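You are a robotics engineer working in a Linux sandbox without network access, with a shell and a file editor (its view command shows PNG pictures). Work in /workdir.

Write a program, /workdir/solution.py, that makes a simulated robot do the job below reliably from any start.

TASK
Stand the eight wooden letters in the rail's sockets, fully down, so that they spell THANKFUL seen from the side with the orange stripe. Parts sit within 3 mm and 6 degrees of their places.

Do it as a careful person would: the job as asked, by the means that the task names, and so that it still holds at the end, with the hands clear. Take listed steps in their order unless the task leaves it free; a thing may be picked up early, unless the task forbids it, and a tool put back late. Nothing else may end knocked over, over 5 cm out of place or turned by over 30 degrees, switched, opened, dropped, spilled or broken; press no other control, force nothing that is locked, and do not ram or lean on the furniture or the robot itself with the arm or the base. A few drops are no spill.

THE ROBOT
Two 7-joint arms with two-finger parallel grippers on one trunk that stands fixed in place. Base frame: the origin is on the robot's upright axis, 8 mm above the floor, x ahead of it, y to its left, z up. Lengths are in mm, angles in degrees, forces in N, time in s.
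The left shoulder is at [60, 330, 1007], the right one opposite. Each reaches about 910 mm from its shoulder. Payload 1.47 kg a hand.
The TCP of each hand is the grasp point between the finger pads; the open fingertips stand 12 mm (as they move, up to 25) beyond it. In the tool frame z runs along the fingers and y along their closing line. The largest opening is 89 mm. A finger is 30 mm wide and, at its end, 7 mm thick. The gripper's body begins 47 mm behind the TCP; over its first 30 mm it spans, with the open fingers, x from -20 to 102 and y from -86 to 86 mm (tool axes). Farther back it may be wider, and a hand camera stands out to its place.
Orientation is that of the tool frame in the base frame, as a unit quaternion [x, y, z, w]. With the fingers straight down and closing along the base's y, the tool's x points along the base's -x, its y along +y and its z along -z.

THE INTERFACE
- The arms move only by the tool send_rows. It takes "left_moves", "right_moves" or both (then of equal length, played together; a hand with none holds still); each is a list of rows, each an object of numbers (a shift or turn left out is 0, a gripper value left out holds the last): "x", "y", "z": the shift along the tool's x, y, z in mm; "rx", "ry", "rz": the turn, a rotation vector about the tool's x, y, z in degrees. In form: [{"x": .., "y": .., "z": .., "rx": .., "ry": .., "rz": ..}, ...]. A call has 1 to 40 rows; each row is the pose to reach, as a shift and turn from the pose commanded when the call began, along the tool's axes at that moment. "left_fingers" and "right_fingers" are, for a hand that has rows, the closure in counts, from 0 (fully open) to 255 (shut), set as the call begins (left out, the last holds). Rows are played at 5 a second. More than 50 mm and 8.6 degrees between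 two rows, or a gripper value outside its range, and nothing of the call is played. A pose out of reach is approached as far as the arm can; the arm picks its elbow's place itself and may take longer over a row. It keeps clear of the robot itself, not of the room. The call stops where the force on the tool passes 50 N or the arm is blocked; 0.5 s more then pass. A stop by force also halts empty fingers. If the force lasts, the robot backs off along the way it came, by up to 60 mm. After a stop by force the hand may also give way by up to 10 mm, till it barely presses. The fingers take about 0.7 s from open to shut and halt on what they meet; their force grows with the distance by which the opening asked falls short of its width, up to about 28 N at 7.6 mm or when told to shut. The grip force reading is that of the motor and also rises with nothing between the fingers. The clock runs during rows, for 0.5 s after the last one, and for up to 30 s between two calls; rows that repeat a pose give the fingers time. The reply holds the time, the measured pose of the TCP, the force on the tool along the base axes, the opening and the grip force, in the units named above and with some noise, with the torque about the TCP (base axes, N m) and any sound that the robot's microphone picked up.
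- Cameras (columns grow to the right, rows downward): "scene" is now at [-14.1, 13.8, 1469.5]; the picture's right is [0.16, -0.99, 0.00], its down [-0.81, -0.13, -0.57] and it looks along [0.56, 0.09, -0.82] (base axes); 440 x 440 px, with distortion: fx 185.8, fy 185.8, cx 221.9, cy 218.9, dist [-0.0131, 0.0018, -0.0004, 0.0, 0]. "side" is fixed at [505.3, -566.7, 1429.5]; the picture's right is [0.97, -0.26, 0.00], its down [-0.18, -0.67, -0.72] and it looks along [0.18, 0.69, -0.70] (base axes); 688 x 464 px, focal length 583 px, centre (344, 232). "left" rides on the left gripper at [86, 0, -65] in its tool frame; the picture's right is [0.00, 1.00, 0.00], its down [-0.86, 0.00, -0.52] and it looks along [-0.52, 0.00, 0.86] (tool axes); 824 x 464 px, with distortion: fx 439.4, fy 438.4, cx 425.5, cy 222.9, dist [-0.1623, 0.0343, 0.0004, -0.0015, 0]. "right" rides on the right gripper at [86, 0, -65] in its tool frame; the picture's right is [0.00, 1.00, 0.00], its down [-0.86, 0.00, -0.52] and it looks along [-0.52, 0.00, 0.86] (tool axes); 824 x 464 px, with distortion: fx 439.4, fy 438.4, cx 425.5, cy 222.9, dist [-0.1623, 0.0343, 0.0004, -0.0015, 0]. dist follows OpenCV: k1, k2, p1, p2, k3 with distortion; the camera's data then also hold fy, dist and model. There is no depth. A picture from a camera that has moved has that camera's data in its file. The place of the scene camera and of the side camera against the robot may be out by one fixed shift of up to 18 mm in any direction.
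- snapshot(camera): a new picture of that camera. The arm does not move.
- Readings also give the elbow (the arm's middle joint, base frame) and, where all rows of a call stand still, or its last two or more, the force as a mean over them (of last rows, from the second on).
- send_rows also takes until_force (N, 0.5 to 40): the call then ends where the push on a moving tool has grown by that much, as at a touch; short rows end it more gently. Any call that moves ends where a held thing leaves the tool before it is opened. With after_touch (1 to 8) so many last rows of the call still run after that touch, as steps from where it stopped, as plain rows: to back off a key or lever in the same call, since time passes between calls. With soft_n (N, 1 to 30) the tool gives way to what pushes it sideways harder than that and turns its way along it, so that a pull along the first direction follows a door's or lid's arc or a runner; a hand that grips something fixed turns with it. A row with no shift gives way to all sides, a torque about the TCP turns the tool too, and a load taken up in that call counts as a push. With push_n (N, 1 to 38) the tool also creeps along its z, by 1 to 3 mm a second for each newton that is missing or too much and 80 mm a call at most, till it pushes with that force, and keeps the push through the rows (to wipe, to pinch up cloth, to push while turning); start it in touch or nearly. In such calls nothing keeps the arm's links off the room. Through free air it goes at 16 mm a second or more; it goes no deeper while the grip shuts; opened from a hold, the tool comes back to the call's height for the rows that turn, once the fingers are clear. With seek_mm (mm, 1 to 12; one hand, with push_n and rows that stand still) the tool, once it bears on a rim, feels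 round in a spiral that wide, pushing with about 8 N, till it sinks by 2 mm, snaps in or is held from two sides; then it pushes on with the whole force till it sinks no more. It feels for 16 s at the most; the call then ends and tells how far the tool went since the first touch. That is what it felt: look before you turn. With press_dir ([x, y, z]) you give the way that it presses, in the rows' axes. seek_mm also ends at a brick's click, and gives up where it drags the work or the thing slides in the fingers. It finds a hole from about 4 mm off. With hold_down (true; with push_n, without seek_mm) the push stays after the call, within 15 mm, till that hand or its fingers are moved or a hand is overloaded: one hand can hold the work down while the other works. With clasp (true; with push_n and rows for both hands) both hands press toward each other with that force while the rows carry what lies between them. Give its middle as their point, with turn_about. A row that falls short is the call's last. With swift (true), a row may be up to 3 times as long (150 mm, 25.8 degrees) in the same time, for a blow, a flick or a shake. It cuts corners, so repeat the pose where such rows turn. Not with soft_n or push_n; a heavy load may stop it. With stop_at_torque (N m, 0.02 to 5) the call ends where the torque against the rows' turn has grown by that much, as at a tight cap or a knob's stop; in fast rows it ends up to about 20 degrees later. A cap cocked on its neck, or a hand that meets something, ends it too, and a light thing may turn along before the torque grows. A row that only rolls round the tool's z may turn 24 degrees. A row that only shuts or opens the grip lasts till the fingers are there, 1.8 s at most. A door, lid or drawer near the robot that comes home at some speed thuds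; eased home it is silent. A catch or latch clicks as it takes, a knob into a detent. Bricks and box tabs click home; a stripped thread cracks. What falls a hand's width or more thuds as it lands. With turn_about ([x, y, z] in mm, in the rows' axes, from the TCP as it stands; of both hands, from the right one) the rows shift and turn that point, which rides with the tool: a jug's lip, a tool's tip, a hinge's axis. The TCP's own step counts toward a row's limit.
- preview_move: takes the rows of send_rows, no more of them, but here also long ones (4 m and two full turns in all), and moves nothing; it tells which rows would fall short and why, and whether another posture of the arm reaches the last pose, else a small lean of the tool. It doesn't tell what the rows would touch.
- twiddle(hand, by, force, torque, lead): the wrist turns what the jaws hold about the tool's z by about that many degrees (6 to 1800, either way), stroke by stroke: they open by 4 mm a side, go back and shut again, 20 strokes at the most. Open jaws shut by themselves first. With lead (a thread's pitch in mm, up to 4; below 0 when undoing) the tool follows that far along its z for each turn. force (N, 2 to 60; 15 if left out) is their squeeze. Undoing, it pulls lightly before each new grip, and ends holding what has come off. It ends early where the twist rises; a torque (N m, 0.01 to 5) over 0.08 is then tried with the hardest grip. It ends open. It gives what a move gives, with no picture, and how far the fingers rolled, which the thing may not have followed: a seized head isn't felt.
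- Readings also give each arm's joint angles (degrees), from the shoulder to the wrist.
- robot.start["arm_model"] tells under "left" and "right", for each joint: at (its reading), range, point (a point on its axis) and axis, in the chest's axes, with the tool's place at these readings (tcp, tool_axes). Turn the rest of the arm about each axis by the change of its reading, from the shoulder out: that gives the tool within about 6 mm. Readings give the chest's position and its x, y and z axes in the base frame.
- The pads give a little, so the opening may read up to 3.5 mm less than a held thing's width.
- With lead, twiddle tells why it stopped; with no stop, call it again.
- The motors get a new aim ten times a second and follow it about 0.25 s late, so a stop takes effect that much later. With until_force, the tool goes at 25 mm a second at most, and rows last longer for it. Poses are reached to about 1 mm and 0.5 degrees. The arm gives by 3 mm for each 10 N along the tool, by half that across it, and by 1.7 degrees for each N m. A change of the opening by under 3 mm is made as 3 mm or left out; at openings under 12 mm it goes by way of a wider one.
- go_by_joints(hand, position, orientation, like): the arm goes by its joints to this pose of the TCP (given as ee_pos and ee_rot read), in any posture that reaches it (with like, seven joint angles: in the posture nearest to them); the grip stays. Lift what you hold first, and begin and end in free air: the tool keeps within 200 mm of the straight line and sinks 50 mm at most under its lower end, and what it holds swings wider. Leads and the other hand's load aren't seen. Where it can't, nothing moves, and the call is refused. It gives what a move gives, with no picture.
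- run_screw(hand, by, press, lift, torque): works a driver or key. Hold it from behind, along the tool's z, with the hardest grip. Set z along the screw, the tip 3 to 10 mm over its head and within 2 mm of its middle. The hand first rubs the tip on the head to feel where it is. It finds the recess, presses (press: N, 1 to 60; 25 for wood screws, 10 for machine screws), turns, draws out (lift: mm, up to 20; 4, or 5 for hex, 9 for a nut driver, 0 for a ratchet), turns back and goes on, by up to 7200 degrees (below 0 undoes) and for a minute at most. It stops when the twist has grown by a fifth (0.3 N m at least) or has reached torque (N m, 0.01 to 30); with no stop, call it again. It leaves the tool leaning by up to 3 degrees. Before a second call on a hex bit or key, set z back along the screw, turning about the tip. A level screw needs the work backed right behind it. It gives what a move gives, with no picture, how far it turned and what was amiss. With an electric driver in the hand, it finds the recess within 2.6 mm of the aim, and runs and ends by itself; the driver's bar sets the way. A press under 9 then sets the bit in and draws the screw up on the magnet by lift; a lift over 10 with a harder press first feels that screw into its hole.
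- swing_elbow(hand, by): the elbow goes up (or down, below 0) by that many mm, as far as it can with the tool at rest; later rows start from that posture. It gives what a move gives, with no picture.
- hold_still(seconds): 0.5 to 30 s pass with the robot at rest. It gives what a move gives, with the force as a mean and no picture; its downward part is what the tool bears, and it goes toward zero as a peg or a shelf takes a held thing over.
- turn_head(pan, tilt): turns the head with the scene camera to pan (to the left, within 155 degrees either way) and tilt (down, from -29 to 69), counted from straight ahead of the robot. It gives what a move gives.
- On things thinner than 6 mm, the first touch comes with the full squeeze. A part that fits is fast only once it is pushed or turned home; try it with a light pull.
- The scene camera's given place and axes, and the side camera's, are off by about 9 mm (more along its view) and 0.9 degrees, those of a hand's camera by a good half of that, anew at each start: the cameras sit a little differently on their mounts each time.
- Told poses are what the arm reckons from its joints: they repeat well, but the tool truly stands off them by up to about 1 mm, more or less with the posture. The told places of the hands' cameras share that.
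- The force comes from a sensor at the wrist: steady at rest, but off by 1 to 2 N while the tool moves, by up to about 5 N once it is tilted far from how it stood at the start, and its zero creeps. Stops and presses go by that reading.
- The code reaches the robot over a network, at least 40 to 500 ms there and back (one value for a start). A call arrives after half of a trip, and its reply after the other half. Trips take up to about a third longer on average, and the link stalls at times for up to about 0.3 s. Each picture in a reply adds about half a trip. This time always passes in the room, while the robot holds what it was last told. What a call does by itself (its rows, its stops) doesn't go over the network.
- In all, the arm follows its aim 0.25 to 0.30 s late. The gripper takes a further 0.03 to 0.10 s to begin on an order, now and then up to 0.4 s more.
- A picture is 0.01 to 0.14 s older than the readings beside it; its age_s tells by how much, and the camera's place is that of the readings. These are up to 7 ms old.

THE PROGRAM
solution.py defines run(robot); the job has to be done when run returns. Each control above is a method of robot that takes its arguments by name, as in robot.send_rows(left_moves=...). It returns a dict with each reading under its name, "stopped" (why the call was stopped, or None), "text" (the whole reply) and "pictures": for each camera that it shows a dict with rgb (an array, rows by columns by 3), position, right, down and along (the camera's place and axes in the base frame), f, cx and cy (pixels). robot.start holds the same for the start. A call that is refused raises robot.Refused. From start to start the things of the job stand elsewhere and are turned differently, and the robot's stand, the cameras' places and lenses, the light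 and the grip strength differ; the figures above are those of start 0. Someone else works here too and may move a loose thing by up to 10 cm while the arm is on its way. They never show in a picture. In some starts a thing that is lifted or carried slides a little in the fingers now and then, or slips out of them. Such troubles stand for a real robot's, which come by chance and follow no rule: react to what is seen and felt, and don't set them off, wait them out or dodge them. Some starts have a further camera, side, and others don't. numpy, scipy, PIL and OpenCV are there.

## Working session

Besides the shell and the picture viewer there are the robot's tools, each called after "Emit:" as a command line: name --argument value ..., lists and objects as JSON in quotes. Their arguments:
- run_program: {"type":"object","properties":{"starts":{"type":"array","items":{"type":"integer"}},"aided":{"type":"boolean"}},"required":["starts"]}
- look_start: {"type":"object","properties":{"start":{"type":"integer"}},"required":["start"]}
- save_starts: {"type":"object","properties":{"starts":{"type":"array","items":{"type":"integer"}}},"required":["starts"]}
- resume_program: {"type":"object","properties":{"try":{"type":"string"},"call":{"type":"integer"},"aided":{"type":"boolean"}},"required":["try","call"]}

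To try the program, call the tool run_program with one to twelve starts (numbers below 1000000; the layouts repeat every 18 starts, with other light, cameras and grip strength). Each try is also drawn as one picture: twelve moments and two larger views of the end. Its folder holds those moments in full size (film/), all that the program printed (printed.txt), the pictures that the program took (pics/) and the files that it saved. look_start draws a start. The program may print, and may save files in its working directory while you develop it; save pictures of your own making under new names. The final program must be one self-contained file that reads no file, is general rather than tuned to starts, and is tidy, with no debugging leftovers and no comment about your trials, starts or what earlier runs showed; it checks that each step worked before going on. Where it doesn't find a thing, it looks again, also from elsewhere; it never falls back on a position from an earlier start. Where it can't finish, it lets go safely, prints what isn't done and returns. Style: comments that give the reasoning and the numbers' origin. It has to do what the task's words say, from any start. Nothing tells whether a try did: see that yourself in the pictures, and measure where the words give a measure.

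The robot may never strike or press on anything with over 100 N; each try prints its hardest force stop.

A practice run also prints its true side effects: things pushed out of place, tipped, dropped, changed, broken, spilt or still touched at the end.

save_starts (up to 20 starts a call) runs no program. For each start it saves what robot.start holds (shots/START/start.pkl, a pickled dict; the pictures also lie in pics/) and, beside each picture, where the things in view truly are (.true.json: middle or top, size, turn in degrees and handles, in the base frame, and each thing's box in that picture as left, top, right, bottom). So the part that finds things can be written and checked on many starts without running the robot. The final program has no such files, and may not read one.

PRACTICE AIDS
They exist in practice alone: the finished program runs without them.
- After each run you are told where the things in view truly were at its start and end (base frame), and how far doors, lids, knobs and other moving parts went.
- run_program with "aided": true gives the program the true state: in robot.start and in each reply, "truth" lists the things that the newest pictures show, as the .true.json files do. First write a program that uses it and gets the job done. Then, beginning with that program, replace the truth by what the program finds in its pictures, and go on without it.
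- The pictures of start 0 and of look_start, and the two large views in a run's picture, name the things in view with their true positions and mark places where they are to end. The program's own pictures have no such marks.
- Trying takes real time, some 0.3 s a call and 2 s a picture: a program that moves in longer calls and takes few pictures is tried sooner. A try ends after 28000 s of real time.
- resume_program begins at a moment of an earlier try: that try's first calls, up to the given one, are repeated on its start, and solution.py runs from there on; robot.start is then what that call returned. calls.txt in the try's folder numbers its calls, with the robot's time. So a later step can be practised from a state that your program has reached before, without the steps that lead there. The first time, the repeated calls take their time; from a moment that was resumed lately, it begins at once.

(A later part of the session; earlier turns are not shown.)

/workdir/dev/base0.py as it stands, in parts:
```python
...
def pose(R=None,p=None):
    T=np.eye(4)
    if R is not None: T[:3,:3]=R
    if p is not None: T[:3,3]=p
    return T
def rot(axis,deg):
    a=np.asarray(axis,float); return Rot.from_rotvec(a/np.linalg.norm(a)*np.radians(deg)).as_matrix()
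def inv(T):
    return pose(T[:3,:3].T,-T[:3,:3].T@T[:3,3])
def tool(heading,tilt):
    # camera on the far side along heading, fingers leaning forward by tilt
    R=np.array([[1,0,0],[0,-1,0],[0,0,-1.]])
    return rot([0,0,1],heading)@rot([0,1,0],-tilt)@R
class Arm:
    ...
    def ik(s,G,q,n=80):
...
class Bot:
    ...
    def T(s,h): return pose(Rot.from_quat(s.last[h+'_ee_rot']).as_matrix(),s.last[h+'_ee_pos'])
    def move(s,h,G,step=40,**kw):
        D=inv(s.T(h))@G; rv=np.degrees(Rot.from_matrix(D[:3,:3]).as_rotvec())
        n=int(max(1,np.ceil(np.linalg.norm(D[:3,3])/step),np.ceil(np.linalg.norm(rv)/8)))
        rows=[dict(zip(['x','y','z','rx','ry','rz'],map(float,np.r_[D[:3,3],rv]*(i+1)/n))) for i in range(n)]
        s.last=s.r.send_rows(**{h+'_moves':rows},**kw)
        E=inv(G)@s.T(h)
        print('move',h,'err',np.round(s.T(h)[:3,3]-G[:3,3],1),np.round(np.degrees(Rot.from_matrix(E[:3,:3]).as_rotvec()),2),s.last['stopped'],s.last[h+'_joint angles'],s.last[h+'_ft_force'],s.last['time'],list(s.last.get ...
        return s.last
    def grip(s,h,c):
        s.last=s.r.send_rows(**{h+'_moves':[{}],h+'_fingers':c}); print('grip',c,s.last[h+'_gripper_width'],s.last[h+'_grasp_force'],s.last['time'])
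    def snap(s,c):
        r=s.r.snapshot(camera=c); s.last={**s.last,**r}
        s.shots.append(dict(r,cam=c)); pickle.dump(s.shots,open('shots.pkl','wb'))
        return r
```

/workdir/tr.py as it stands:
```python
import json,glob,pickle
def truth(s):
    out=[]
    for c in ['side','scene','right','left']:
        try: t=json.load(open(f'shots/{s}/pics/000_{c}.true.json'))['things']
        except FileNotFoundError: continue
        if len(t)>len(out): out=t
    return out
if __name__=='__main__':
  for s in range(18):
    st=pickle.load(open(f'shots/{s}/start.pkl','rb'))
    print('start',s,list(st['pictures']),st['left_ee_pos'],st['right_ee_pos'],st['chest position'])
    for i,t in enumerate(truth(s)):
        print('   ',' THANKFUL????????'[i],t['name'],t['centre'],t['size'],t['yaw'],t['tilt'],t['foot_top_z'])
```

```bash
cd /workdir && cat > mont.py <<'E'
import sys
from PIL import Image
def mont(files,out,cols=2,scale=1):
    ims=[Image.open(f).convert('RGB') if isinstance(f,str) else Image.fromarray(f) for f in files]
    ims=[i.resize((int(i.width*scale),int(i.height*scale)),Image.LANCZOS) for i in ims]
    W=max(i.width for i in ims);H=max(i.height for i in ims)
    m=Image.new('RGB',(W*cols,H*((len(ims)+cols-1)//cols)))
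    for i,im in enumerate(ims): m.paste(im,((i%cols)*W,(i//cols)*H))
    m.save(out)
if __name__=='__main__': mont(sys.argv[4:],sys.argv[1],int(sys.argv[2]),float(sys.argv[3]))
E
cd runs/002_start0/pics; python3 /workdir/mont.py /workdir/v/a.png 2 1 004_left.png 006_left.png 008_left.png 011_left.png 013_left.png 016_left.png;  python3 /workdir/mont.py /workdir/v/b.png 2 0.8 021_left.png 026_left.png 029_left.png 032_left.png 039_left.png 041_left.png 027_right.png 033_right.png
```

```text
(no output)
```

View /workdir/v/a.png

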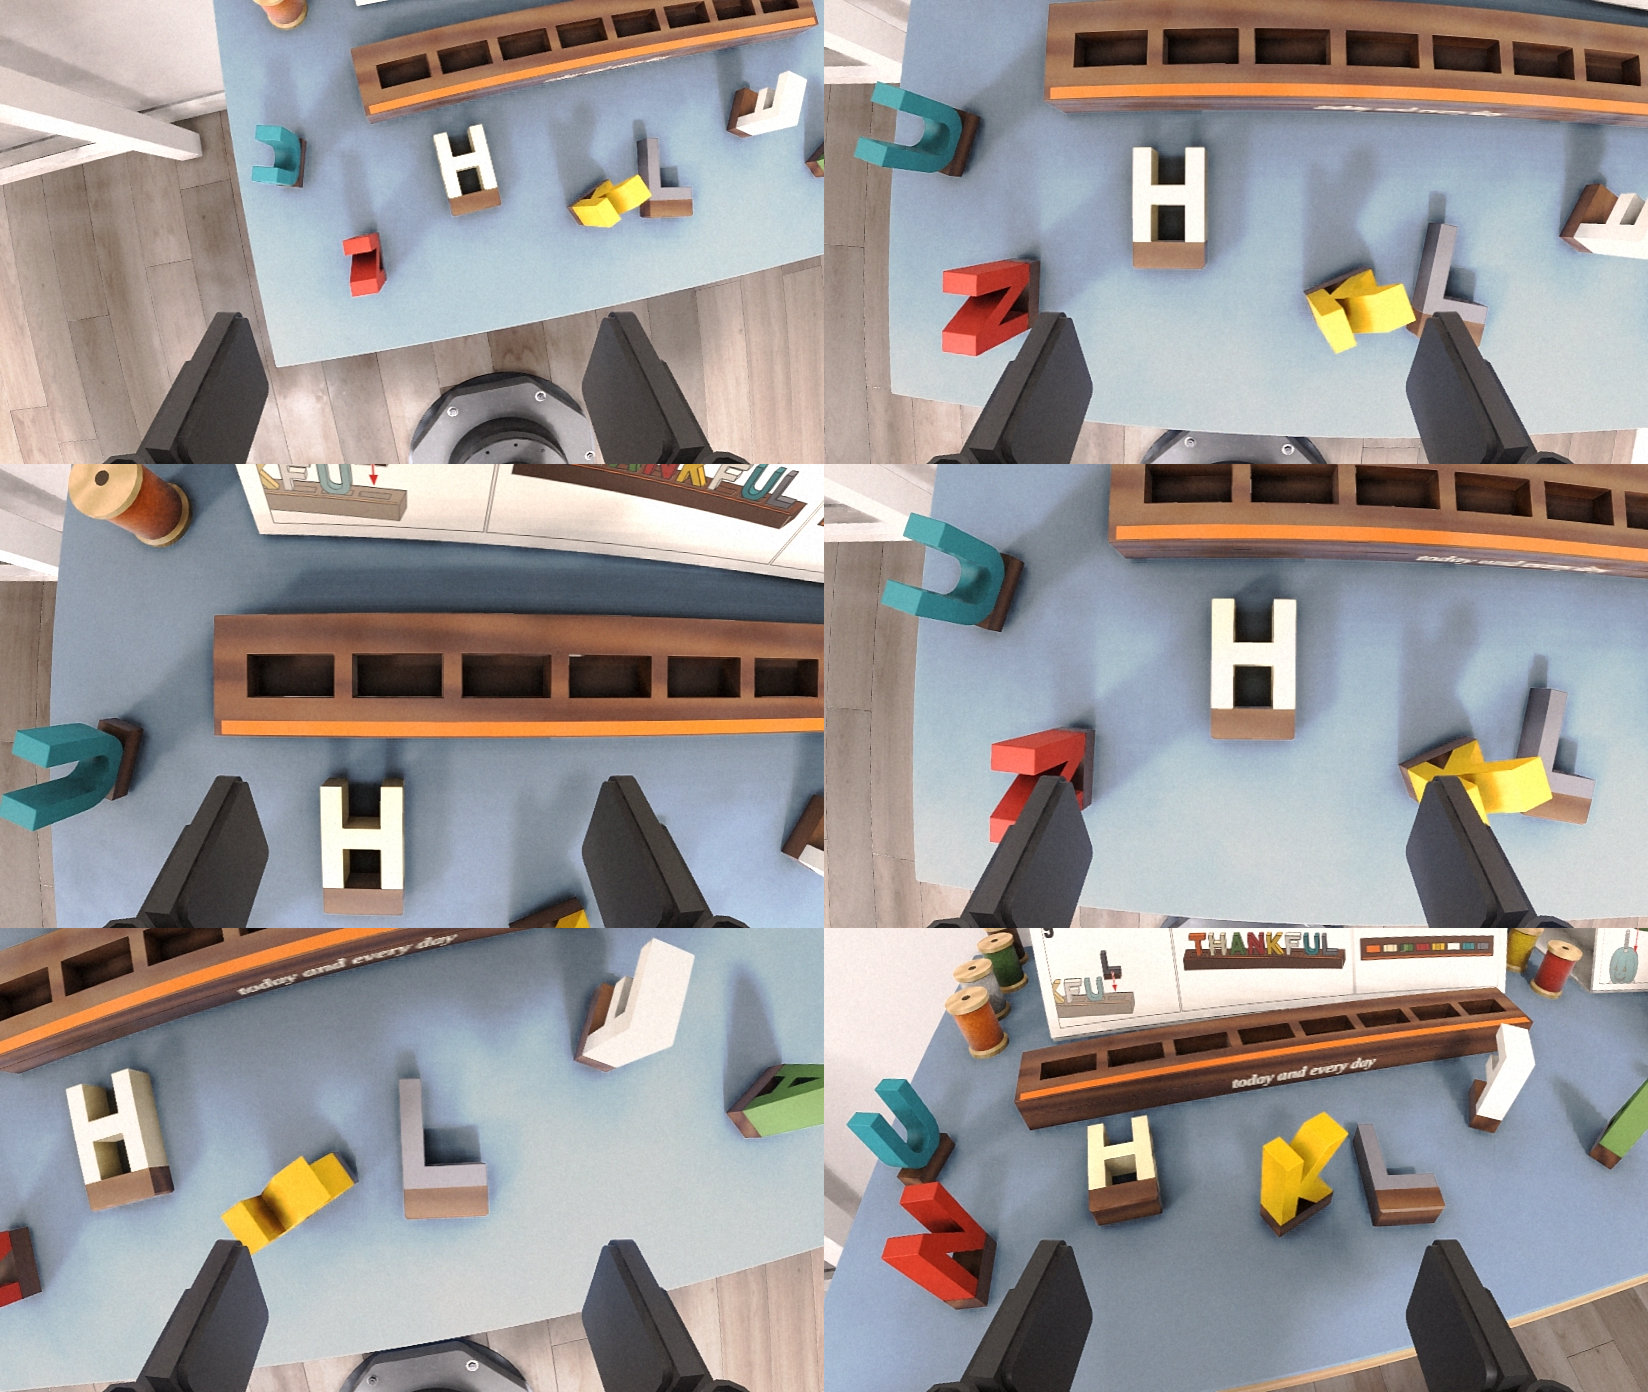

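View /workdir/v/b.png

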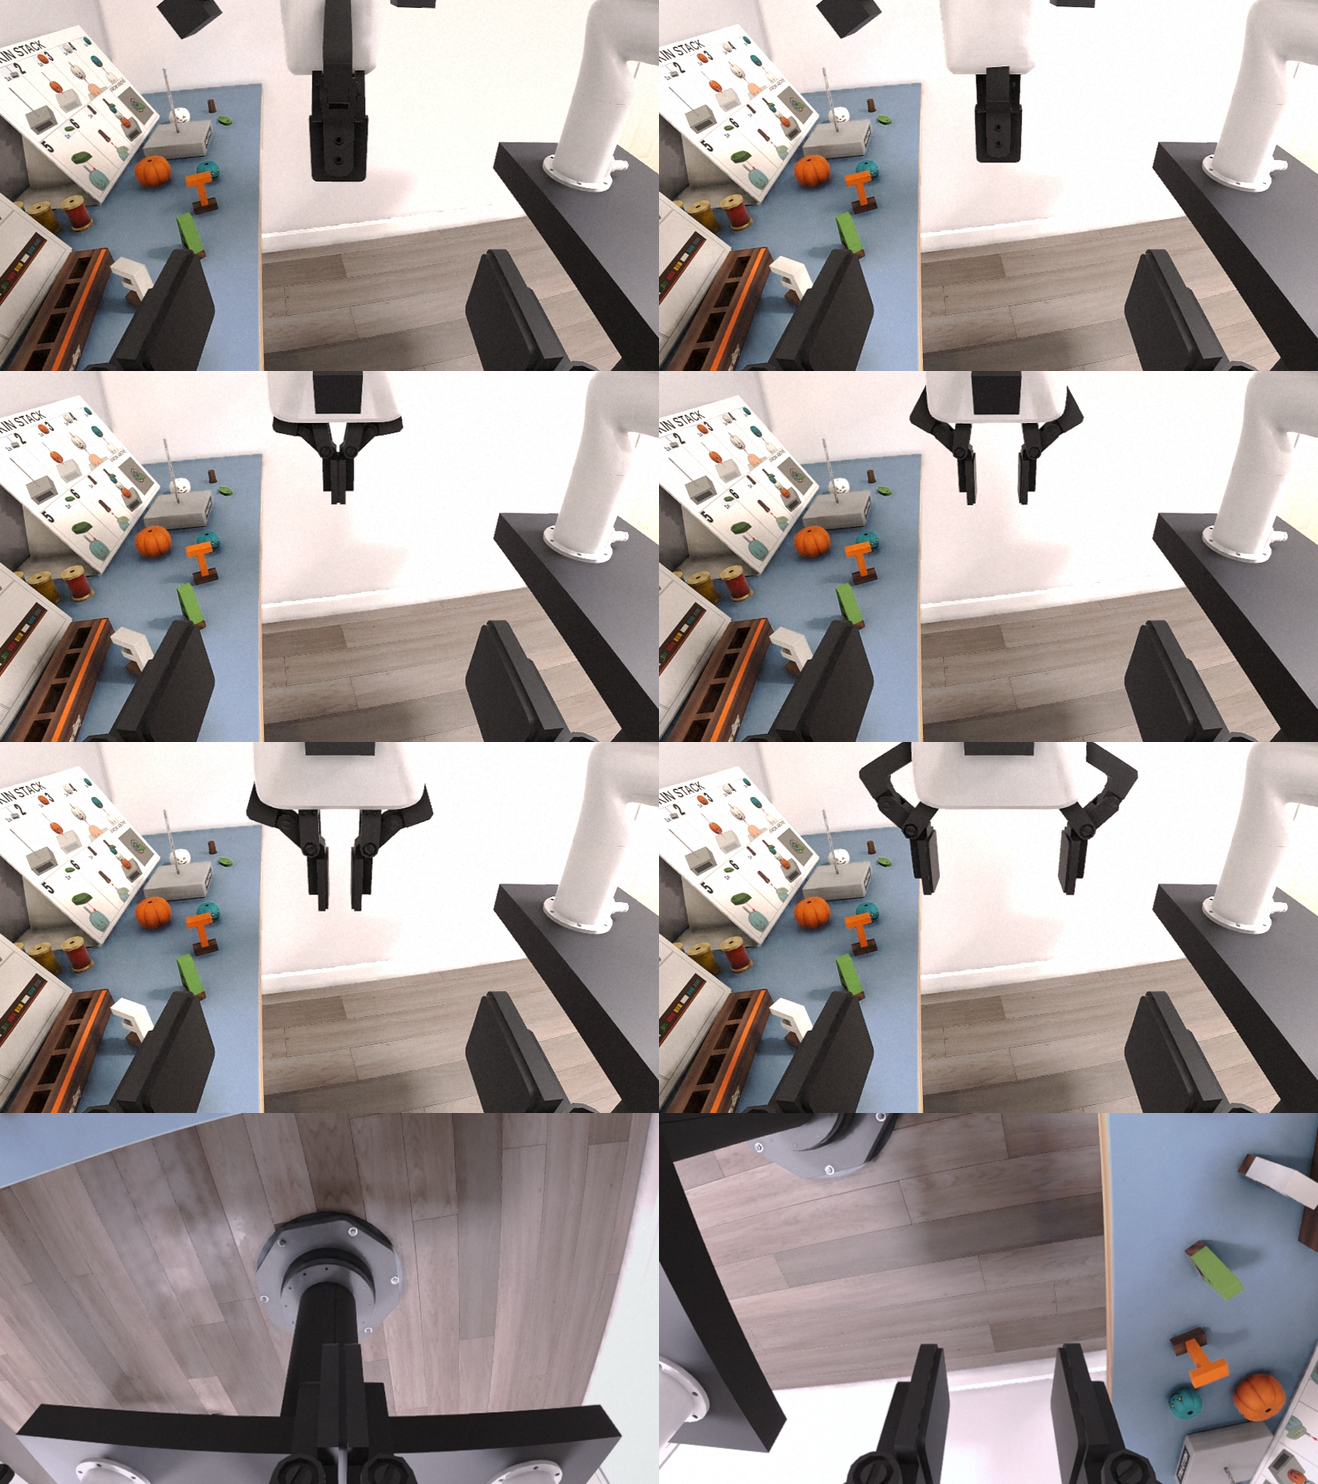

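Emit:
save_starts --starts '[18,19,20,23,27,36,37,41,54,59]'

```text
shots/18: start.pkl, pics/000_scene.true.json, pics/000_right.true.json, pics/000_left.true.json, pics/000_side.true.json
shots/19: start.pkl, pics/000_scene.true.json, pics/000_right.true.json, pics/000_left.true.json, pics/000_side.true.json
shots/20: start.pkl, pics/000_scene.true.json, pics/000_right.true.json, pics/000_left.true.json, pics/000_side.true.json
shots/23: start.pkl, pics/000_scene.true.json, pics/000_right.true.json, pics/000_left.true.json, pics/000_side.true.json
shots/27: start.pkl, pics/000_scene.true.json, pics/000_right.true.json, pics/000_left.true.json, pics/000_side.true.json
shots/36: start.pkl, pics/000_scene.true.json, pics/000_right.true.json, pics/000_left.true.json, pics/000_side.true.json
shots/37: start.pkl, pics/000_scene.true.json, pics/000_right.true.json, pics/000_left.true.json, pics/000_side.true.json
shots/41: start.pkl, pics/000_scene.true.json, pics/000_right.true.json, pics/000_left.true.json, pics/000_side.true.json
shots/54: start.pkl, pics/000_scene.true.json, pics/000_right.true.json, pics/000_left.true.json, pics/000_side.true.json
shots/59: start.pkl, pics/000_scene.true.json, pics/000_right.true.json, pics/000_left.true.json, pics/000_side.true.json
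```

```bash
cd /workdir && python3 -c "
from tr import *
import numpy as np
for s in [0,18,36,54,5,23,41,59,1,19,37]:
    st=pickle.load(open(f'shots/{s}/start.pkl','rb'))
    t=truth(s); p=st['pictures']['left']
    print(s,list(st['pictures']),[(x['centre'],x['yaw']) for x in t[:3]],t[0]['size'],p['f'],p['cx'],p['cy'],p['dist'][:2],p['rgb'].shape)
import sys; sys.path.insert(0,'dev')
from base0 import *
def reach(T):
    best=1e9
    for sh in ([60,330,1007],[60,-330,1007]):
        d=T[:3,3]-247*T[:3,2]-sh; a=d@T[:3,2]; r=np.linalg.norm(d-a*T[:3,2])
        best=min(best,np.hypot(a,r-76))
    return best
for s in range(18):
    t=truth(s);r=t[0];k=r['size'][0]/400;ex=rot([0,0,1],r['yaw'])[:,0]
    out=[];o2=[]
    for i in range(8):
        p=np.array(r['centre'])+ex*(i-3.5)*48*k+[0,0,70]
        ok=[abs(a) for a in range(-60,61,5) if reach(pose(tool(r['yaw'],a),p))<635]
        out.append(min(ok) if ok else None)
        ok=[abs(a) for a in range(-60,61,5) if reach(pose(tool(r['yaw']+90,a),p))<635]
        o2.append(min(ok) if ok else None)
    print(s,r['yaw'],out,o2)
"
python3 mont.py v/a.png 5 0.7 shots/{0,2,6,10,12,14,16,18,23,37}/pics/000_scene.png
```

```text
0 ['scene', 'right', 'left', 'side'] [([782.0, 63.0, 741.0], -76.0), ([710.0, -249.0, 758.0], -153.0), ([675.0, 170.0, 736.0], -76.0)] [381.0, 51.0, 27.0] 439.4 425.5 222.9 [-0.1623  0.0343] (464, 824, 3)
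18 ['scene', 'right', 'left', 'side'] [([782.0, 63.0, 741.0], -76.0), ([710.0, -249.0, 758.0], -153.0), ([675.0, 170.0, 736.0], -76.0)] [381.0, 51.0, 27.0] 439.4 425.5 222.9 [-0.1623  0.0343] (464, 824, 3)
36 ['scene', 'right', 'left', 'side'] [([782.0, 63.0, 741.0], -76.0), ([710.0, -249.0, 758.0], -153.0), ([675.0, 170.0, 736.0], -76.0)] [381.0, 51.0, 27.0] 439.4 425.5 222.9 [-0.1623  0.0343] (464, 824, 3)
54 ['scene', 'right', 'left', 'side'] [([782.0, 63.0, 741.0], -76.0), ([710.0, -249.0, 758.0], -153.0), ([675.0, 170.0, 736.0], -76.0)] [381.0, 51.0, 27.0] 439.4 425.5 222.9 [-0.1623  0.0343] (464, 824, 3)
5 ['scene', 'right', 'left', 'side'] [([737.0, -136.0, 746.0], 84.0), ([569.0, -213.0, 765.0], -154.0), ([661.0, -2.0, 741.0], -118.0)] [421.0, 57.0, 29.0] 439.4 425.5 222.9 [-0.1623  0.0343] (464, 824, 3)
23 ['scene', 'right', 'left', 'side'] [([737.0, -136.0, 746.0], 84.0), ([569.0, -213.0, 765.0], -154.0), ([661.0, -2.0, 741.0], -118.0)] [421.0, 57.0, 29.0] 439.4 425.5 222.9 [-0.1623  0.0343] (464, 824, 3)
41 ['scene', 'right', 'left', 'side'] [([737.0, -136.0, 746.0], 84.0), ([569.0, -213.0, 765.0], -154.0), ([661.0, -2.0, 741.0], -118.0)] [421.0, 57.0, 29.0] 439.4 425.5 222.9 [-0.1623  0.0343] (464, 824, 3)
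59 ['scene', 'right', 'left', 'side'] [([737.0, -136.0, 746.0], 84.0), ([569.0, -213.0, 765.0], -154.0), ([661.0, -2.0, 741.0], -118.0)] [421.0, 57.0, 29.0] 439.4 425.5 222.9 [-0.1623  0.0343] (464, 824, 3)
1 ['scene', 'right', 'left', 'side'] [([694.0, -117.0, 755.0], -96.0), ([617.0, -128.0, 771.0], -54.0), ([613.0, -17.0, 750.0], -89.0)] [372.0, 50.0, 26.0] 439.4 425.5 222.9 [-0.1623  0.0343] (464, 824, 3)
19 ['scene', 'right', 'left', 'side'] [([694.0, -117.0, 755.0], -96.0), ([617.0, -128.0, 771.0], -54.0), ([613.0, -17.0, 750.0], -89.0)] [372.0, 50.0, 26.0] 439.4 425.5 222.9 [-0.1623  0.0343] (464, 824, 3)
37 ['scene', 'right', 'left', 'side'] [([694.0, -117.0, 755.0], -96.0), ([617.0, -128.0, 771.0], -54.0), ([613.0, -17.0, 750.0], -89.0)] [372.0, 50.0, 26.0] 439.4 425.5 222.9 [-0.1623  0.0343] (464, 824, 3)
0 -76.0 [0, 5, 15, 25, 40, 60, None, None] [0, 5, 10, 15, 25, 30, 25, 25]
1 -96.0 [5, 10, 0, 0, 0, 0, 0, 0] [5, 5, 0, 0, 0, 0, 0, 0]
2 -103.0 [0, 0, 0, 0, 0, 0, 0, 0] [0, 0, 0, 0, 0, 0, 0, 0]
3 -97.0 [15, 25, 20, 10, 0, 0, 0, 0] [5, 5, 10, 5, 0, 0, 0, 0]
4 -93.0 [0, 0, 0, 0, 0, 0, 0, 0] [0, 0, 0, 0, 0, 0, 0, 0]
5 84.0 [0, 0, 0, 0, 5, 15, 30, 45] [0, 0, 0, 0, 5, 10, 15, 15]
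6 -78.0 [0, 0, 0, 10, 20, 35, 50, None] [0, 0, 0, 5, 15, 20, 15, 15]
7 -86.0 [0, 0, 10, 20, 10, 0, 0, 0] [0, 0, 5, 10, 5, 0, 0, 0]
8 -100.0 [50, 30, 20, 5, 0, 0, 0, 0] [5, 10, 15, 5, 0, 0, 0, 0]
9 79.0 [0, 0, 0, 0, 0, 0, 0, 0] [0, 0, 0, 0, 0, 0, 0, 0]
10 -83.0 [0, 0, 0, 0, 0, 0, 0, 0] [0, 0, 0, 0, 0, 0, 0, 0]
11 -97.0 [None, None, 45, 30, 20, 10, 0, 0] [15, 20, 25, 15, 10, 5, 0, 0]
12 -77.0 [0, 0, 5, 15, 25, 35, 55, None] [0, 0, 5, 10, 15, 20, 30, 30]
13 -101.0 [0, 5, 0, 0, 0, 0, 0, 0] [0, 5, 0, 0, 0, 0, 0, 0]
14 -104.0 [0, 0, 0, 0, 0, 0, 0, 0] [0, 0, 0, 0, 0, 0, 0, 0]
15 -90.0 [10, 25, 15, 5, 0, 0, 0, 0] [5, 10, 5, 5, 0, 0, 0, 0]
16 -105.0 [0, 0, 0, 0, 0, 0, 0, 0] [0, 0, 0, 0, 0, 0, 0, 0]
17 -103.0 [0, 0, 0, 0, 0, 0, 0, 0] [0, 0, 0, 0, 0, 0, 0, 0]
```

View /workdir/v/a.png

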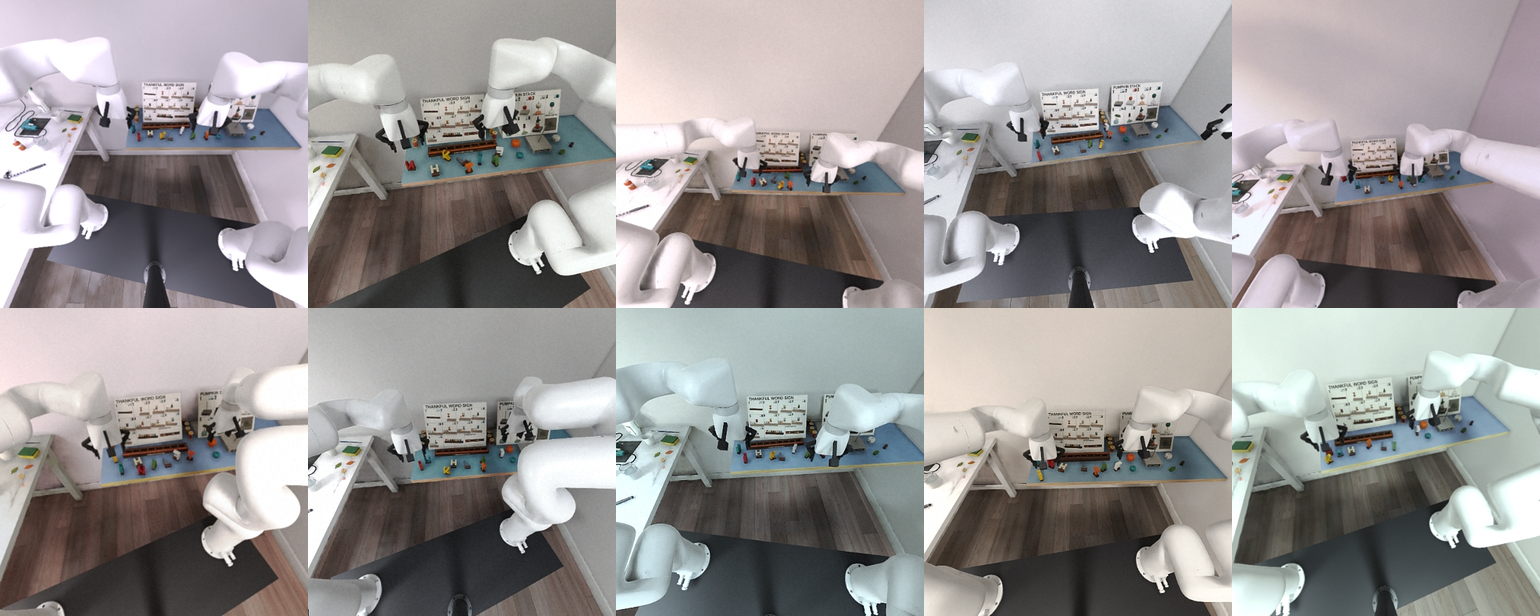

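```bash
cd /workdir && cat dev/base0.py > solution.py; cat >> solution.py <<'E'
def cnt(w): return int(round(255*(1-w/88.8)))
def run(robot):
    b=Bot(robot); tr=robot.start['truth']
    arms={h:Arm(robot.start,h) for h in('left','right')}
    def home(h,G):
        q,e=arms[h].ik(G,[20,0,0,120,0,30,0])
        b.last=robot.go_by_joints(hand=h,position=list(G[:3,3]),orientation=list(Rot.from_matrix(G[:3,:3]).as_quat()),like=list(q))
        print(q,b.last[h+'_joint angles'])
    home('right',pose(tool(0,30),[480,-300,950]));home('left',pose(tool(0,30),[480,300,950]))
    print(robot.preview_move(right_moves=[dict(x=100),dict(x=200),dict(x=600)]))
    print(robot.preview_move(right_moves=[dict(x=50)]))
    print(robot.preview_move(right_moves=[dict(rz=100),dict(rz=179),dict(rz=220)]))
    print(robot.preview_move(right_moves=[dict(y=-300),dict(y=-550)]))
    for h,ys in (('right',(-300,-150,0)),('left',(250,100))):
        for y in ys:
            b.move(h,pose(tool(0,30),[560,y,930]));b.snap(h)
        b.move(h,pose(tool(0,30),[480,ys[0],950]))
    for ch in 'AKFTNU':
        t=tr[1+'THANKFUL'.index(ch)]; h='right' if t['centre'][1]<0 else 'left'; o='left' if h=='right' else 'right'; sg=1 if h=='left' else -1
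        hd=(t['yaw']+90+90)%180-90
        R=tool(hd,25); top=np.array([*t['centre'][:2],t['foot_top_z'][1]])
        G=pose(R,top-[0,0,11]-24.2*R[:,2]); up=lambda d:pose(None,[0,0,d])@G
        print('==',ch)
        b.move(o,pose(tool(sg*90,90),[520,-sg*150,900]))
        b.move(h,up(120),**{h+'_fingers':cnt(52)});b.move(h,up(35));b.snap(h);b.move(h,G,step=10)
        b.grip(h,255);b.snap(h);b.move(h,up(100),step=20);b.snap(h);print(b.last[h+'_gripper_width'])
        b.move(h,pose(tool(0,25),[520,sg*20,960]))
        b.move(o,pose(tool(sg*90,90),[520,-sg*60,890]));b.snap(o)
        b.move(h,pose(tool(-sg*90,25),[520,sg*20,960]));b.snap(o);b.snap(h)
        b.move(h,up(120));b.move(h,up(6));b.move(h,up(-3),step=1,until_force=3);print(b.last['text'][:300])
        b.grip(h,cnt(50));b.move(h,up(40),step=15);b.snap(h);b.move(h,up(130))
        if ch=='T': b.move(o,pose(tool(0,30),[480,300,950]))
E
```

```text
(no output)
```

Emit:
run_program --starts '[4]' --aided true

```text
start 4: the program ran to its end; ended at 226 s after 151 calls; force stops 0; side effects: none; picture: runs/004_start4/film.png
truly, at the start (base frame, mm): letter rail middle [665.0, -11.0, 741.0], turned -93.0 degrees; wooden letter middle [647.0, -300.0, 757.0], turned 61.0 degrees; wooden letter middle [543.0, 8.0, 736.0], turned -118.0 degrees; wooden letter middle [522.0, -300.0, 757.0], turned 89.0 degrees; wooden letter middle [559.0, 193.0, 757.0], turned 74.0 degrees; wooden letter middle [552.0, -113.0, 757.0], turned 83.0 degrees; wooden letter middle [557.0, -180.0, 757.0], turned 91.0 degrees; wooden letter middle [538.0, 260.0, 757.0], turned -126.0 degrees; wooden letter middle [574.0, -59.0, 736.0], turned -92.0 degrees; small wooden pumpkin middle [560.0, -392.0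, 745.0], turned -127.0 degrees; large wooden pumpkin middle [660.0, -406.0, 751.0], turned -37.0 degrees
truly, at the end (base frame, mm): letter rail middle [665.0, -11.0, 741.0], turned -93.0 degrees; wooden letter middle [647.0, -298.0, 757.0], turned 61.0 degrees; wooden letter middle [543.0, 8.0, 736.0], turned -118.0 degrees; wooden letter middle [523.0, -301.0, 757.0], turned 89.0 degrees; wooden letter middle [559.0, 195.0, 757.0], turned 74.0 degrees; wooden letter middle [553.0, -112.0, 757.0], turned 83.0 degrees; wooden letter middle [559.0, -179.0, 757.0], turned 91.0 degrees; wooden letter middle [539.0, 260.0, 757.0], turned -126.0 degrees; wooden letter middle [574.0, -59.0, 736.0], turned -92.0 degrees; thread spool middle [772.0, 229.0, 753.0], turned -2.0 degrees; leaflet middle [831.0, -30.0, 863.0], turned -92.0 degrees; thread spool middle [822.0, 235.0, 753.0], turned -2.0 degrees; thread spool middle [754.0, -293.0, 753.0], turned -2.0 degrees; small wooden pumpkin middle [560.0, -392.0, 745.0], turned -127.0 degrees; thread spool middle [871.0, 225.0, 753.0], turned -2.0 degrees; thread spool middle [804.0, -287.0, 753.0], turned -2.0 degrees
-16.6, -1.6, 12.4]
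left_elbow: [188.1, 308.2, 1275
grip 111 50.4 0.1 190.8
move left err [ 0.4  0.9 -0.2] [-0.2   0.1  -0.03] None [-1.5, 9.3, 15.1, 141.3, -9.9, 4.7, 6.4] [0.0, 0.1, -0.3] 192.2 []
move left err [-0.1 -0.3 -0.3] [-0.31  0.11 -0.06] None [-5.3, -3.7, 20.7, 137.7, 4.9, 20.7, -4.6] [0.1, -0.3, -0.2] 194.1 []
== U
move right err [-0.4  1.6  0.2] [ 0.  0. -0.] None [-152.0, -39.3, 138.6, 120.4, 96.4, 114.7, -151.8] [-1.5, -1.2, 1.4] 196.2 []
move left err [-0.5 -0.2  0.8] [-0.06 -0.2  -0.11] None [-3.6, -7.0, 8.7, 140.5, 29.7, 28.0, -54.8] [0.0, -0.3, -0.2] 197.7 []
move left err [ 1.   0.7 -0.9] [ 0.12 -0.02 -0.07] None [-1.7, 5.7, 10.3, 142.1, 46.4, 14.1, -71.1] [0.1, -0.3, -0.1] 199.1 []
move left err [-0.4 -0.4  0.9] [-0.1   0.03  0.4 ] None [-3.6, 11.6, 13.8, 140.8, 56.9, 9.8, -81.9] [-0.1, 0.2, -0.1] 201.2 []
grip 255 35.7 26.9 202.7
move left err [ 0.2 -0.2 -0. ] [ 0.23 -0.05 -0.04] None [-2.3, -4.4, 8.3, 141.6, 32.2, 24.0, -57.2] [0.2, 0.0, -0.2] 205.7 []
35.7
move left err [0.9 0.1 1.6] [-0.47 -0.18  0.01] None [2.7, 5.5, 35.9, 119.5, -28.9, 39.2, 57.6] [0.0, -0.2, -0.4] 208.6 []
move right err [ 0.5 -0.5 -0.9] [-0.11  0.    0.11] None [-144.3, -38.5, 143.8, 121.2, 105.4, 106.4, -150.4] [-1.6, -1.5, 1.1] 210.0 []
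move left err [-0.2  0.1  0.4] [-0.09 -0.01  0.4 ] None [-14.3, 12.1, 43.8, 112.6, 18.4, 48.1, -73.5] [0.0, 0.2, 0.0] 213.7 []
move left err [-1.1  0.2 -0.5] [ 0.16 -0.27 -0.06] None [-26.5, -8.0, 31.5, 140.2, 35.1, 29.3, -58.7] [0.0, -0.4, -0.4] 216.8 []
move left err [ 1.1 -0.   1.2] [0.12 0.1  0.08] None [-24.9, 12.0, 34.2, 142.6, 43.6, 7.1, -71.2] [0.1, -0.1, -0.4] 219.0 []
move left err [-0.3  0.4  3.2] [ 0.19 -0.04  0.1 ] stopped in row 10 (left hand): the force on the tool changed by as much as was asked; the commanded pose now lies on the row's line, as far along as the tool got [-25.4, 13.4, 34.9, 142.7, 44.6, 5.8, -72.6] [-0.2, -0.3, 0.5] 221.8 []
time: 221.8
left_ee_pos: [529.4, 266.4, 798.1]
left_ee_rot: [0.928, -0.302, 0.206, 0.065]
left_ft_force: [-0.2, -0.3, 0.5]
left_ft_torque: [0.06, 0.01, 0.02]
left_gripper_width: 35.7
left_grasp_force: 27.2
left_joint angles: [-25.4, 13.4, 34.9, 142.7, 44.6, 5.8, -72.6]
left_elbow: [172.1, 350.0, 128
grip 111 50.4 0.0 223.0
move left err [0.2 0.1 0.2] [-0.32  0.02 -0.28] None [-25.2, 5.3, 33.0, 142.7, 40.5, 14.1, -66.4] [0.1, -0.1, -0.2] 224.4 []
move left err [-0.8  0.8 -0.3] [-0.25  0.23 -0.26] None [-26.0, -9.2, 30.4, 139.6, 35.6, 31.1, -58.9] [-0.2, -0.2, -0.4] 226.3 []
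```

```bash
cd /workdir; head -6 runs/004_start4/printed.txt | cut -c1-700; grep -E "^grip 255|^==|^[0-9.]+$|stopped in" runs/004_start4/printed.txt | cut -c1-60; python3 - <<'E'
import pickle
from mont import mont
S=pickle.load(open('runs/004_start4/shots.pkl','rb'))
im=[s['pictures'][s['cam']]['rgb'] for s in S]
L=[]
for k in range(6):
    b=5+6*k
    L+=[im[b+2][164:464,275:575],im[b+3][0:300,275:575],im[b+4][0:300,275:575]]
mont(L,'v/a.png',6,0.9)
E
```

```text
[  8.18377247 -24.9628446   -4.5884035  156.26645917 -11.44677751
  18.98848825  13.36842737] [7.6, -24.9, -3.8, 156.1, -10.7, 19.3, 12.8]
[  8.21778993 -24.85752284  -4.57225351 156.19432877 -11.42200807
  18.96093683  13.36100611] [8.3, -24.8, -4.6, 156.0, -11.2, 19.3, 13.3]
{'stopped': None, 'text': 'right hand would fall short: row 3 (row 3: the arm is stretched; short by 211.0 mm and 0.0 degrees; no clear posture reaches the last pose from here)', 'right hand would fall short': 'row 3 (row 3: the arm is stretched; short by 211.0 mm and 0.0 degrees; no clear posture reaches the last pose from here)', 'truth': [{'name': 'letter rail', 'centre': [665.0, -11.0, 741.0], 'size': [373.0, 50.0, 26.0], 'yaw': -93.0, 'tilt': 0, 'foot_top_z': [728.0, 754.0]}, {'name': 'wooden letter', 'centre': [647.0, -300.0, 757.0], 'size': [35.0, 17.0, 60.0], 'yaw': 61.0, 'tilt': 0, 'foot_top_z': [728.0, 787.0]}, {'name': 'wooden letter', 'centre': [543.0, 8.0, 736.0], 'size': [35.0,
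{'stopped': None, 'text': 'every row is in reach', 'every row is in reach': '', 'truth': [{'name': 'letter rail', 'centre': [665.0, -11.0, 741.0], 'size': [373.0, 50.0, 26.0], 'yaw': -93.0, 'tilt': 0, 'foot_top_z': [728.0, 754.0]}, {'name': 'wooden letter', 'centre': [647.0, -300.0, 757.0], 'size': [35.0, 17.0, 60.0], 'yaw': 61.0, 'tilt': 0, 'foot_top_z': [728.0, 787.0]}, {'name': 'wooden letter', 'centre': [543.0, 8.0, 736.0], 'size': [35.0, 17.0, 60.0], 'yaw': -118.0, 'tilt': 90, 'foot_top_z': [728.0, 744.0]}, {'name': 'wooden letter', 'centre': [522.0, -300.0, 757.0], 'size': [35.0, 17.0, 60.0], 'yaw': 89.0, 'tilt': 0, 'foot_top_z': [728.0, 787.0]}, {'name': 'wooden letter', 'centre': [55
== A
grip 255 18.1 27.1 36.5
18.1
move right err [ 0.6 -1.4  4.1] [-0.33  0.55 -0.13] stopped 
== K
grip 255 35.3 26.8 68.3
35.3
move right err [-0.1 -0.   3.4] [-0.2   0.24  0.01] stopped 
== F
grip 255 35.3 27.1 99.8
35.3
move right err [1.  0.3 3.6] [-0.2  -0.18 -0.1 ] stopped in 
== T
grip 255 35.3 26.9 130.5
35.3
move right err [-0.6  0.5  3.5] [-0.01 -0.06  0.07] stopped 
== N
grip 255 35.3 27.8 171.2
35.3
move left err [0.6 0.7 3.5] [ 0.18 -0.08  0.28] stopped in r
== U
grip 255 35.7 26.9 202.7
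35.7
move left err [-0.3  0.4  3.2] [ 0.19 -0.04  0.1 ] stopped i
```

View /workdir/v/a.png

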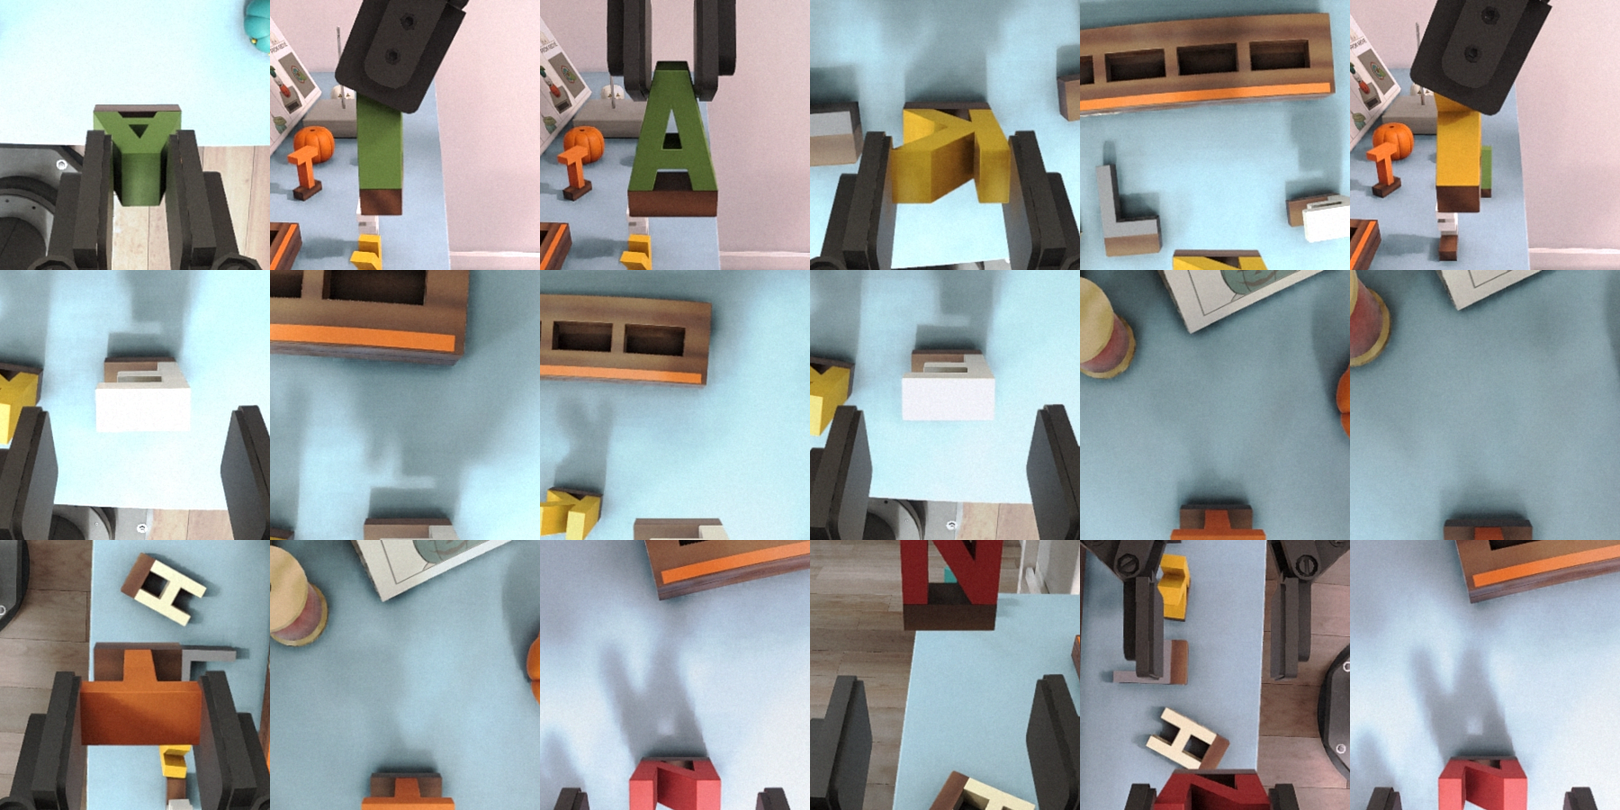

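```bash
cd /workdir && cat > dev/cam0.py <<'E'
import sys; sys.path.insert(0,'/workdir/dev')
from base0 import *
import cv2
def camT(p):
    R=np.array([p['right'],p['down'],p['along']]).T; u,_,v=np.linalg.svd(R); return pose(u@v,p['position'])
def proj(p,X,C=None):
    C=camT(p) if C is None else C
    Y=(X-C[:3,3])@C[:3,:3]; x=Y[...,0]/Y[...,2]; y=Y[...,1]/Y[...,2]; k1,k2,p1,p2,k3=p['dist']; r=x*x+y*y; g=1+k1*r+k2*r*r
    return np.stack([p['f']*(x*g+2*p1*x*y+p2*(r+2*x*x))+p['cx'],p['fy']*(y*g+p1*(r+2*y*y)+2*p2*x*y)+p['cy']],-1)
def rect(p,O,ex,ey,xr,yr,ppm,C=None):
    xs=np.arange(xr[0],xr[1],1/ppm); ys=np.arange(yr[1],yr[0],-1/ppm)
    X=O+xs[None,:,None]*ex+ys[:,None,None]*ey
    uv=proj(p,X,C).astype(np.float32)
    return cv2.remap(p['rgb'],uv[...,0],uv[...,1],cv2.INTER_CUBIC)
def TT(s,h): return pose(Rot.from_quat(s[h+'_ee_rot']).as_matrix(),s[h+'_ee_pos'])
def grid(im,xr,yr,ppm,st=5):
    im=im.copy()
    for x in range(int(np.ceil(xr[0]/st))*st,int(xr[1]),st):
        for y in range(int(np.ceil(yr[0]/st))*st,int(yr[1]),st):
            u,v=int((x-xr[0])*ppm),int((yr[1]-y)*ppm); cv2.drawMarker(im,(u,v),(255,0,255) if x%10==0 and y%10==0 else (0,255,255),cv2.MARKER_CROSS,7 if x and y else 13)
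    return im
E
python3 - <<'E'
import sys; sys.path.insert(0,'/workdir/dev')
from cam0 import *
from mont import mont
S=pickle.load(open('runs/004_start4/shots.pkl','rb'))
print(S[0].keys())
k=373/400;L=[]
for i,ch in enumerate('AKFTNU'):
    s=S[5+7*i+4]; o=s['cam']; h='left' if o=='right' else 'right'
    T=TT(s,h); top=T[:3,3]+24.2*T[:3,2]+[0,0,11]; sg=1 if h=='left' else -1
    O=top-[0,0,64*k]+np.array([0,-sg*9*k,0])
    im=rect(s['pictures'][o],O,np.array([sg*k,0,0]),np.array([0,0,k]),(-30,30),(-10,72),8)
    im=(255*(im/255.)**.6).astype(np.uint8)
    L.append(grid(im,(-30,30),(-10,72),8))
mont(L,'v/a.png',3,1)
E
```

```text
dict_keys(['stopped', 'text', 'taken', 'truth', 'pictures', 'cam'])Traceback (most recent call last):
  File "<stdin>", line 9, in <module>
  File "/workdir/dev/cam0.py", line 15, in TT
    def TT(s,h): return pose(Rot.from_quat(s[h+'_ee_rot']).as_matrix(),s[h+'_ee_pos'])
                                           ~^^^^^^^^^^^^^
KeyError: 'right_ee_rot'
```

View /workdir/v/a.png

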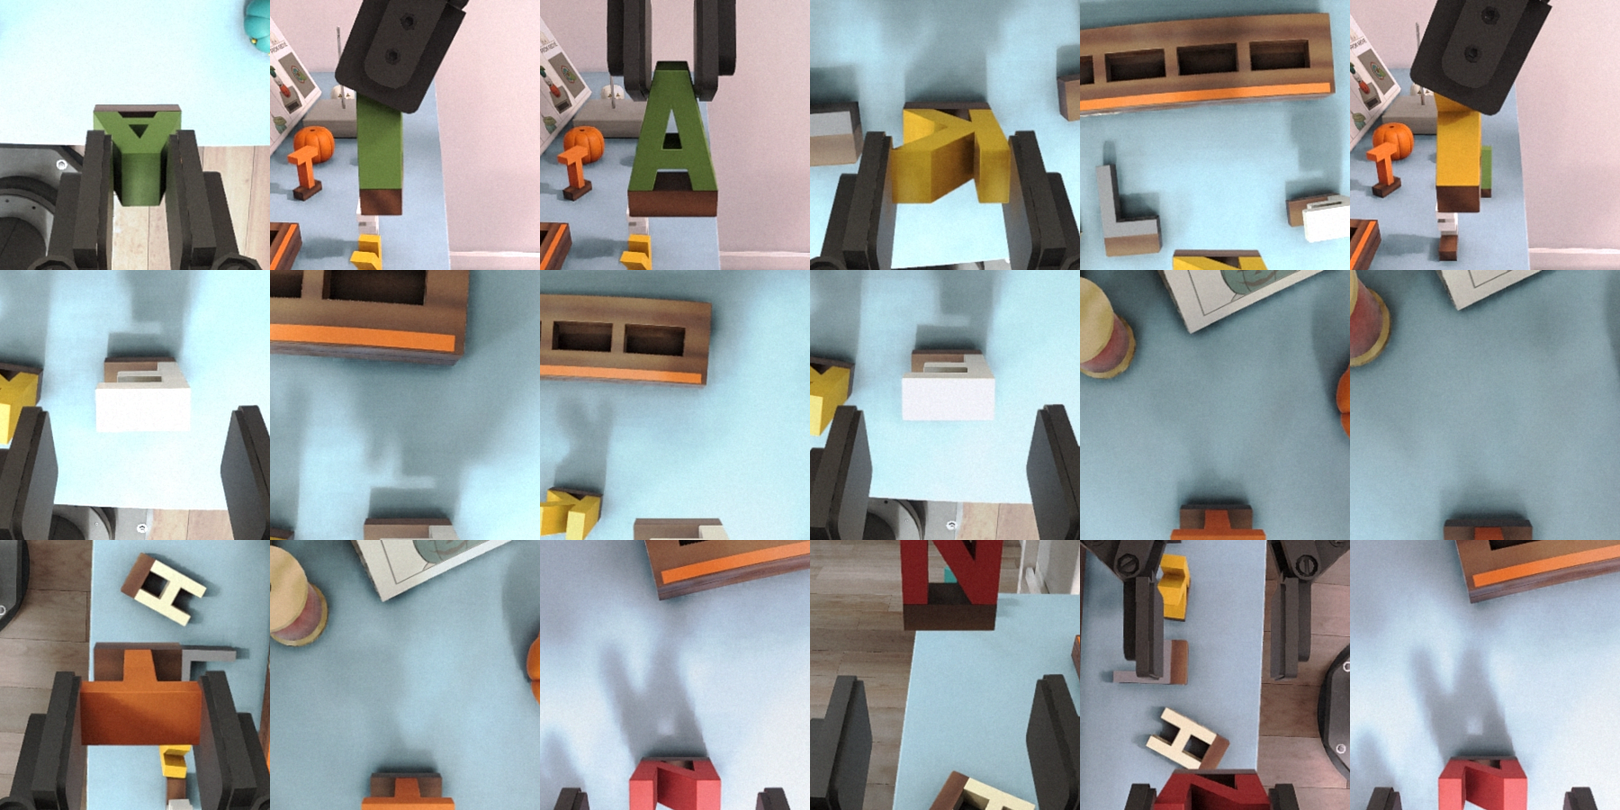

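```bash
cd /workdir && python3 - <<'E'
import sys; sys.path.insert(0,'/workdir/dev')
from cam0 import *
from mont import mont
S=pickle.load(open('runs/004_start4/shots.pkl','rb'))
print(S[0]['text'],S[0]['taken'])
for n in (0,1,2,3,18,19):
  st=pickle.load(open(f'shots/{n}/start.pkl','rb'))
  for h in ('left','right'):
    M=inv(TT(st,h))@camT(st['pictures'][h]); print(n,h,M[:3,3].round(1),M[:3,:3].round(4).tolist())
k=373/400;L=[]
for i,ch in enumerate('AKFTNU'):
    s=S[5+7*i+4]; o=s['cam']; h='left' if o=='right' else 'right'; sg=1 if h=='left' else -1
    T=pose(tool(-sg*90,25),[520,sg*20,960]); top=T[:3,3]+24.2*T[:3,2]+[0,0,11]
    O=top-[0,0,64*k]+np.array([0,-sg*9*k,0])
    im=rect(s['pictures'][o],O,np.array([sg*k,0,0]),np.array([0,0,k]),(-30,30),(-14,72),7)
    im=(255*(im/255.)**.6).astype(np.uint8)
    L.append(grid(im,(-30,30),(-14,72),7))
mont(L,'v/a.png',3,1)
E
```

```text
taken 
0 left [ 85.9  -0.5 -64.3] [[0.0007, -0.8553, -0.5182], [1.0, 0.0001, 0.0011], [-0.0009, -0.5182, 0.8553]]
0 right [ 86.5   0.3 -65. ] [[0.0001, -0.8562, -0.5166], [1.0, -0.0007, 0.0015], [-0.0016, -0.5166, 0.8562]]
1 left [ 86.1  -0.9 -64.6] [[0.0006, -0.8558, -0.5173], [1.0, -0.0001, 0.0012], [-0.0011, -0.5173, 0.8558]]
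1 right [ 86.5   0.  -65.2] [[-0.0016, -0.856, -0.5169], [1.0, -0.0014, -0.0008], [-0.0, -0.5169, 0.856]]
2 left [ 86.   -0.7 -64.5] [[0.0005, -0.8558, -0.5174], [1.0, 0.0001, 0.0007], [-0.0005, -0.5174, 0.8558]]
2 right [ 86.4   0.4 -64.8] [[0.0005, -0.8559, -0.5172], [1.0, 0.0002, 0.0006], [-0.0004, -0.5172, 0.8559]]
3 left [ 85.8  -0.6 -64.5] [[-0.0006, -0.8556, -0.5176], [1.0, -0.0011, 0.0007], [-0.0012, -0.5176, 0.8556]]
3 right [ 86.8   0.2 -64.9] [[-0.0002, -0.8558, -0.5173], [1.0, -0.0, -0.0003], [0.0002, -0.5173, 0.8558]]
18 left [ 86.   -0.5 -64.5] [[0.0006, -0.8554, -0.518], [1.0, 0.001, -0.0004], [0.0009, -0.518, 0.8554]]
18 right [ 86.8   0.2 -65.2] [[0.0004, -0.8558, -0.5174], [1.0, 0.0003, 0.0004], [-0.0002, -0.5174, 0.8558]]
19 left [ 85.9  -0.7 -64.3] [[0.0013, -0.8548, -0.519], [1.0, 0.0015, -0.0001], [0.0009, -0.519, 0.8548]]
19 right [ 86.4   0.1 -65.2] [[0.0007, -0.855, -0.5187], [1.0, 0.0014, -0.001], [0.0016, -0.5187, 0.855]]
```

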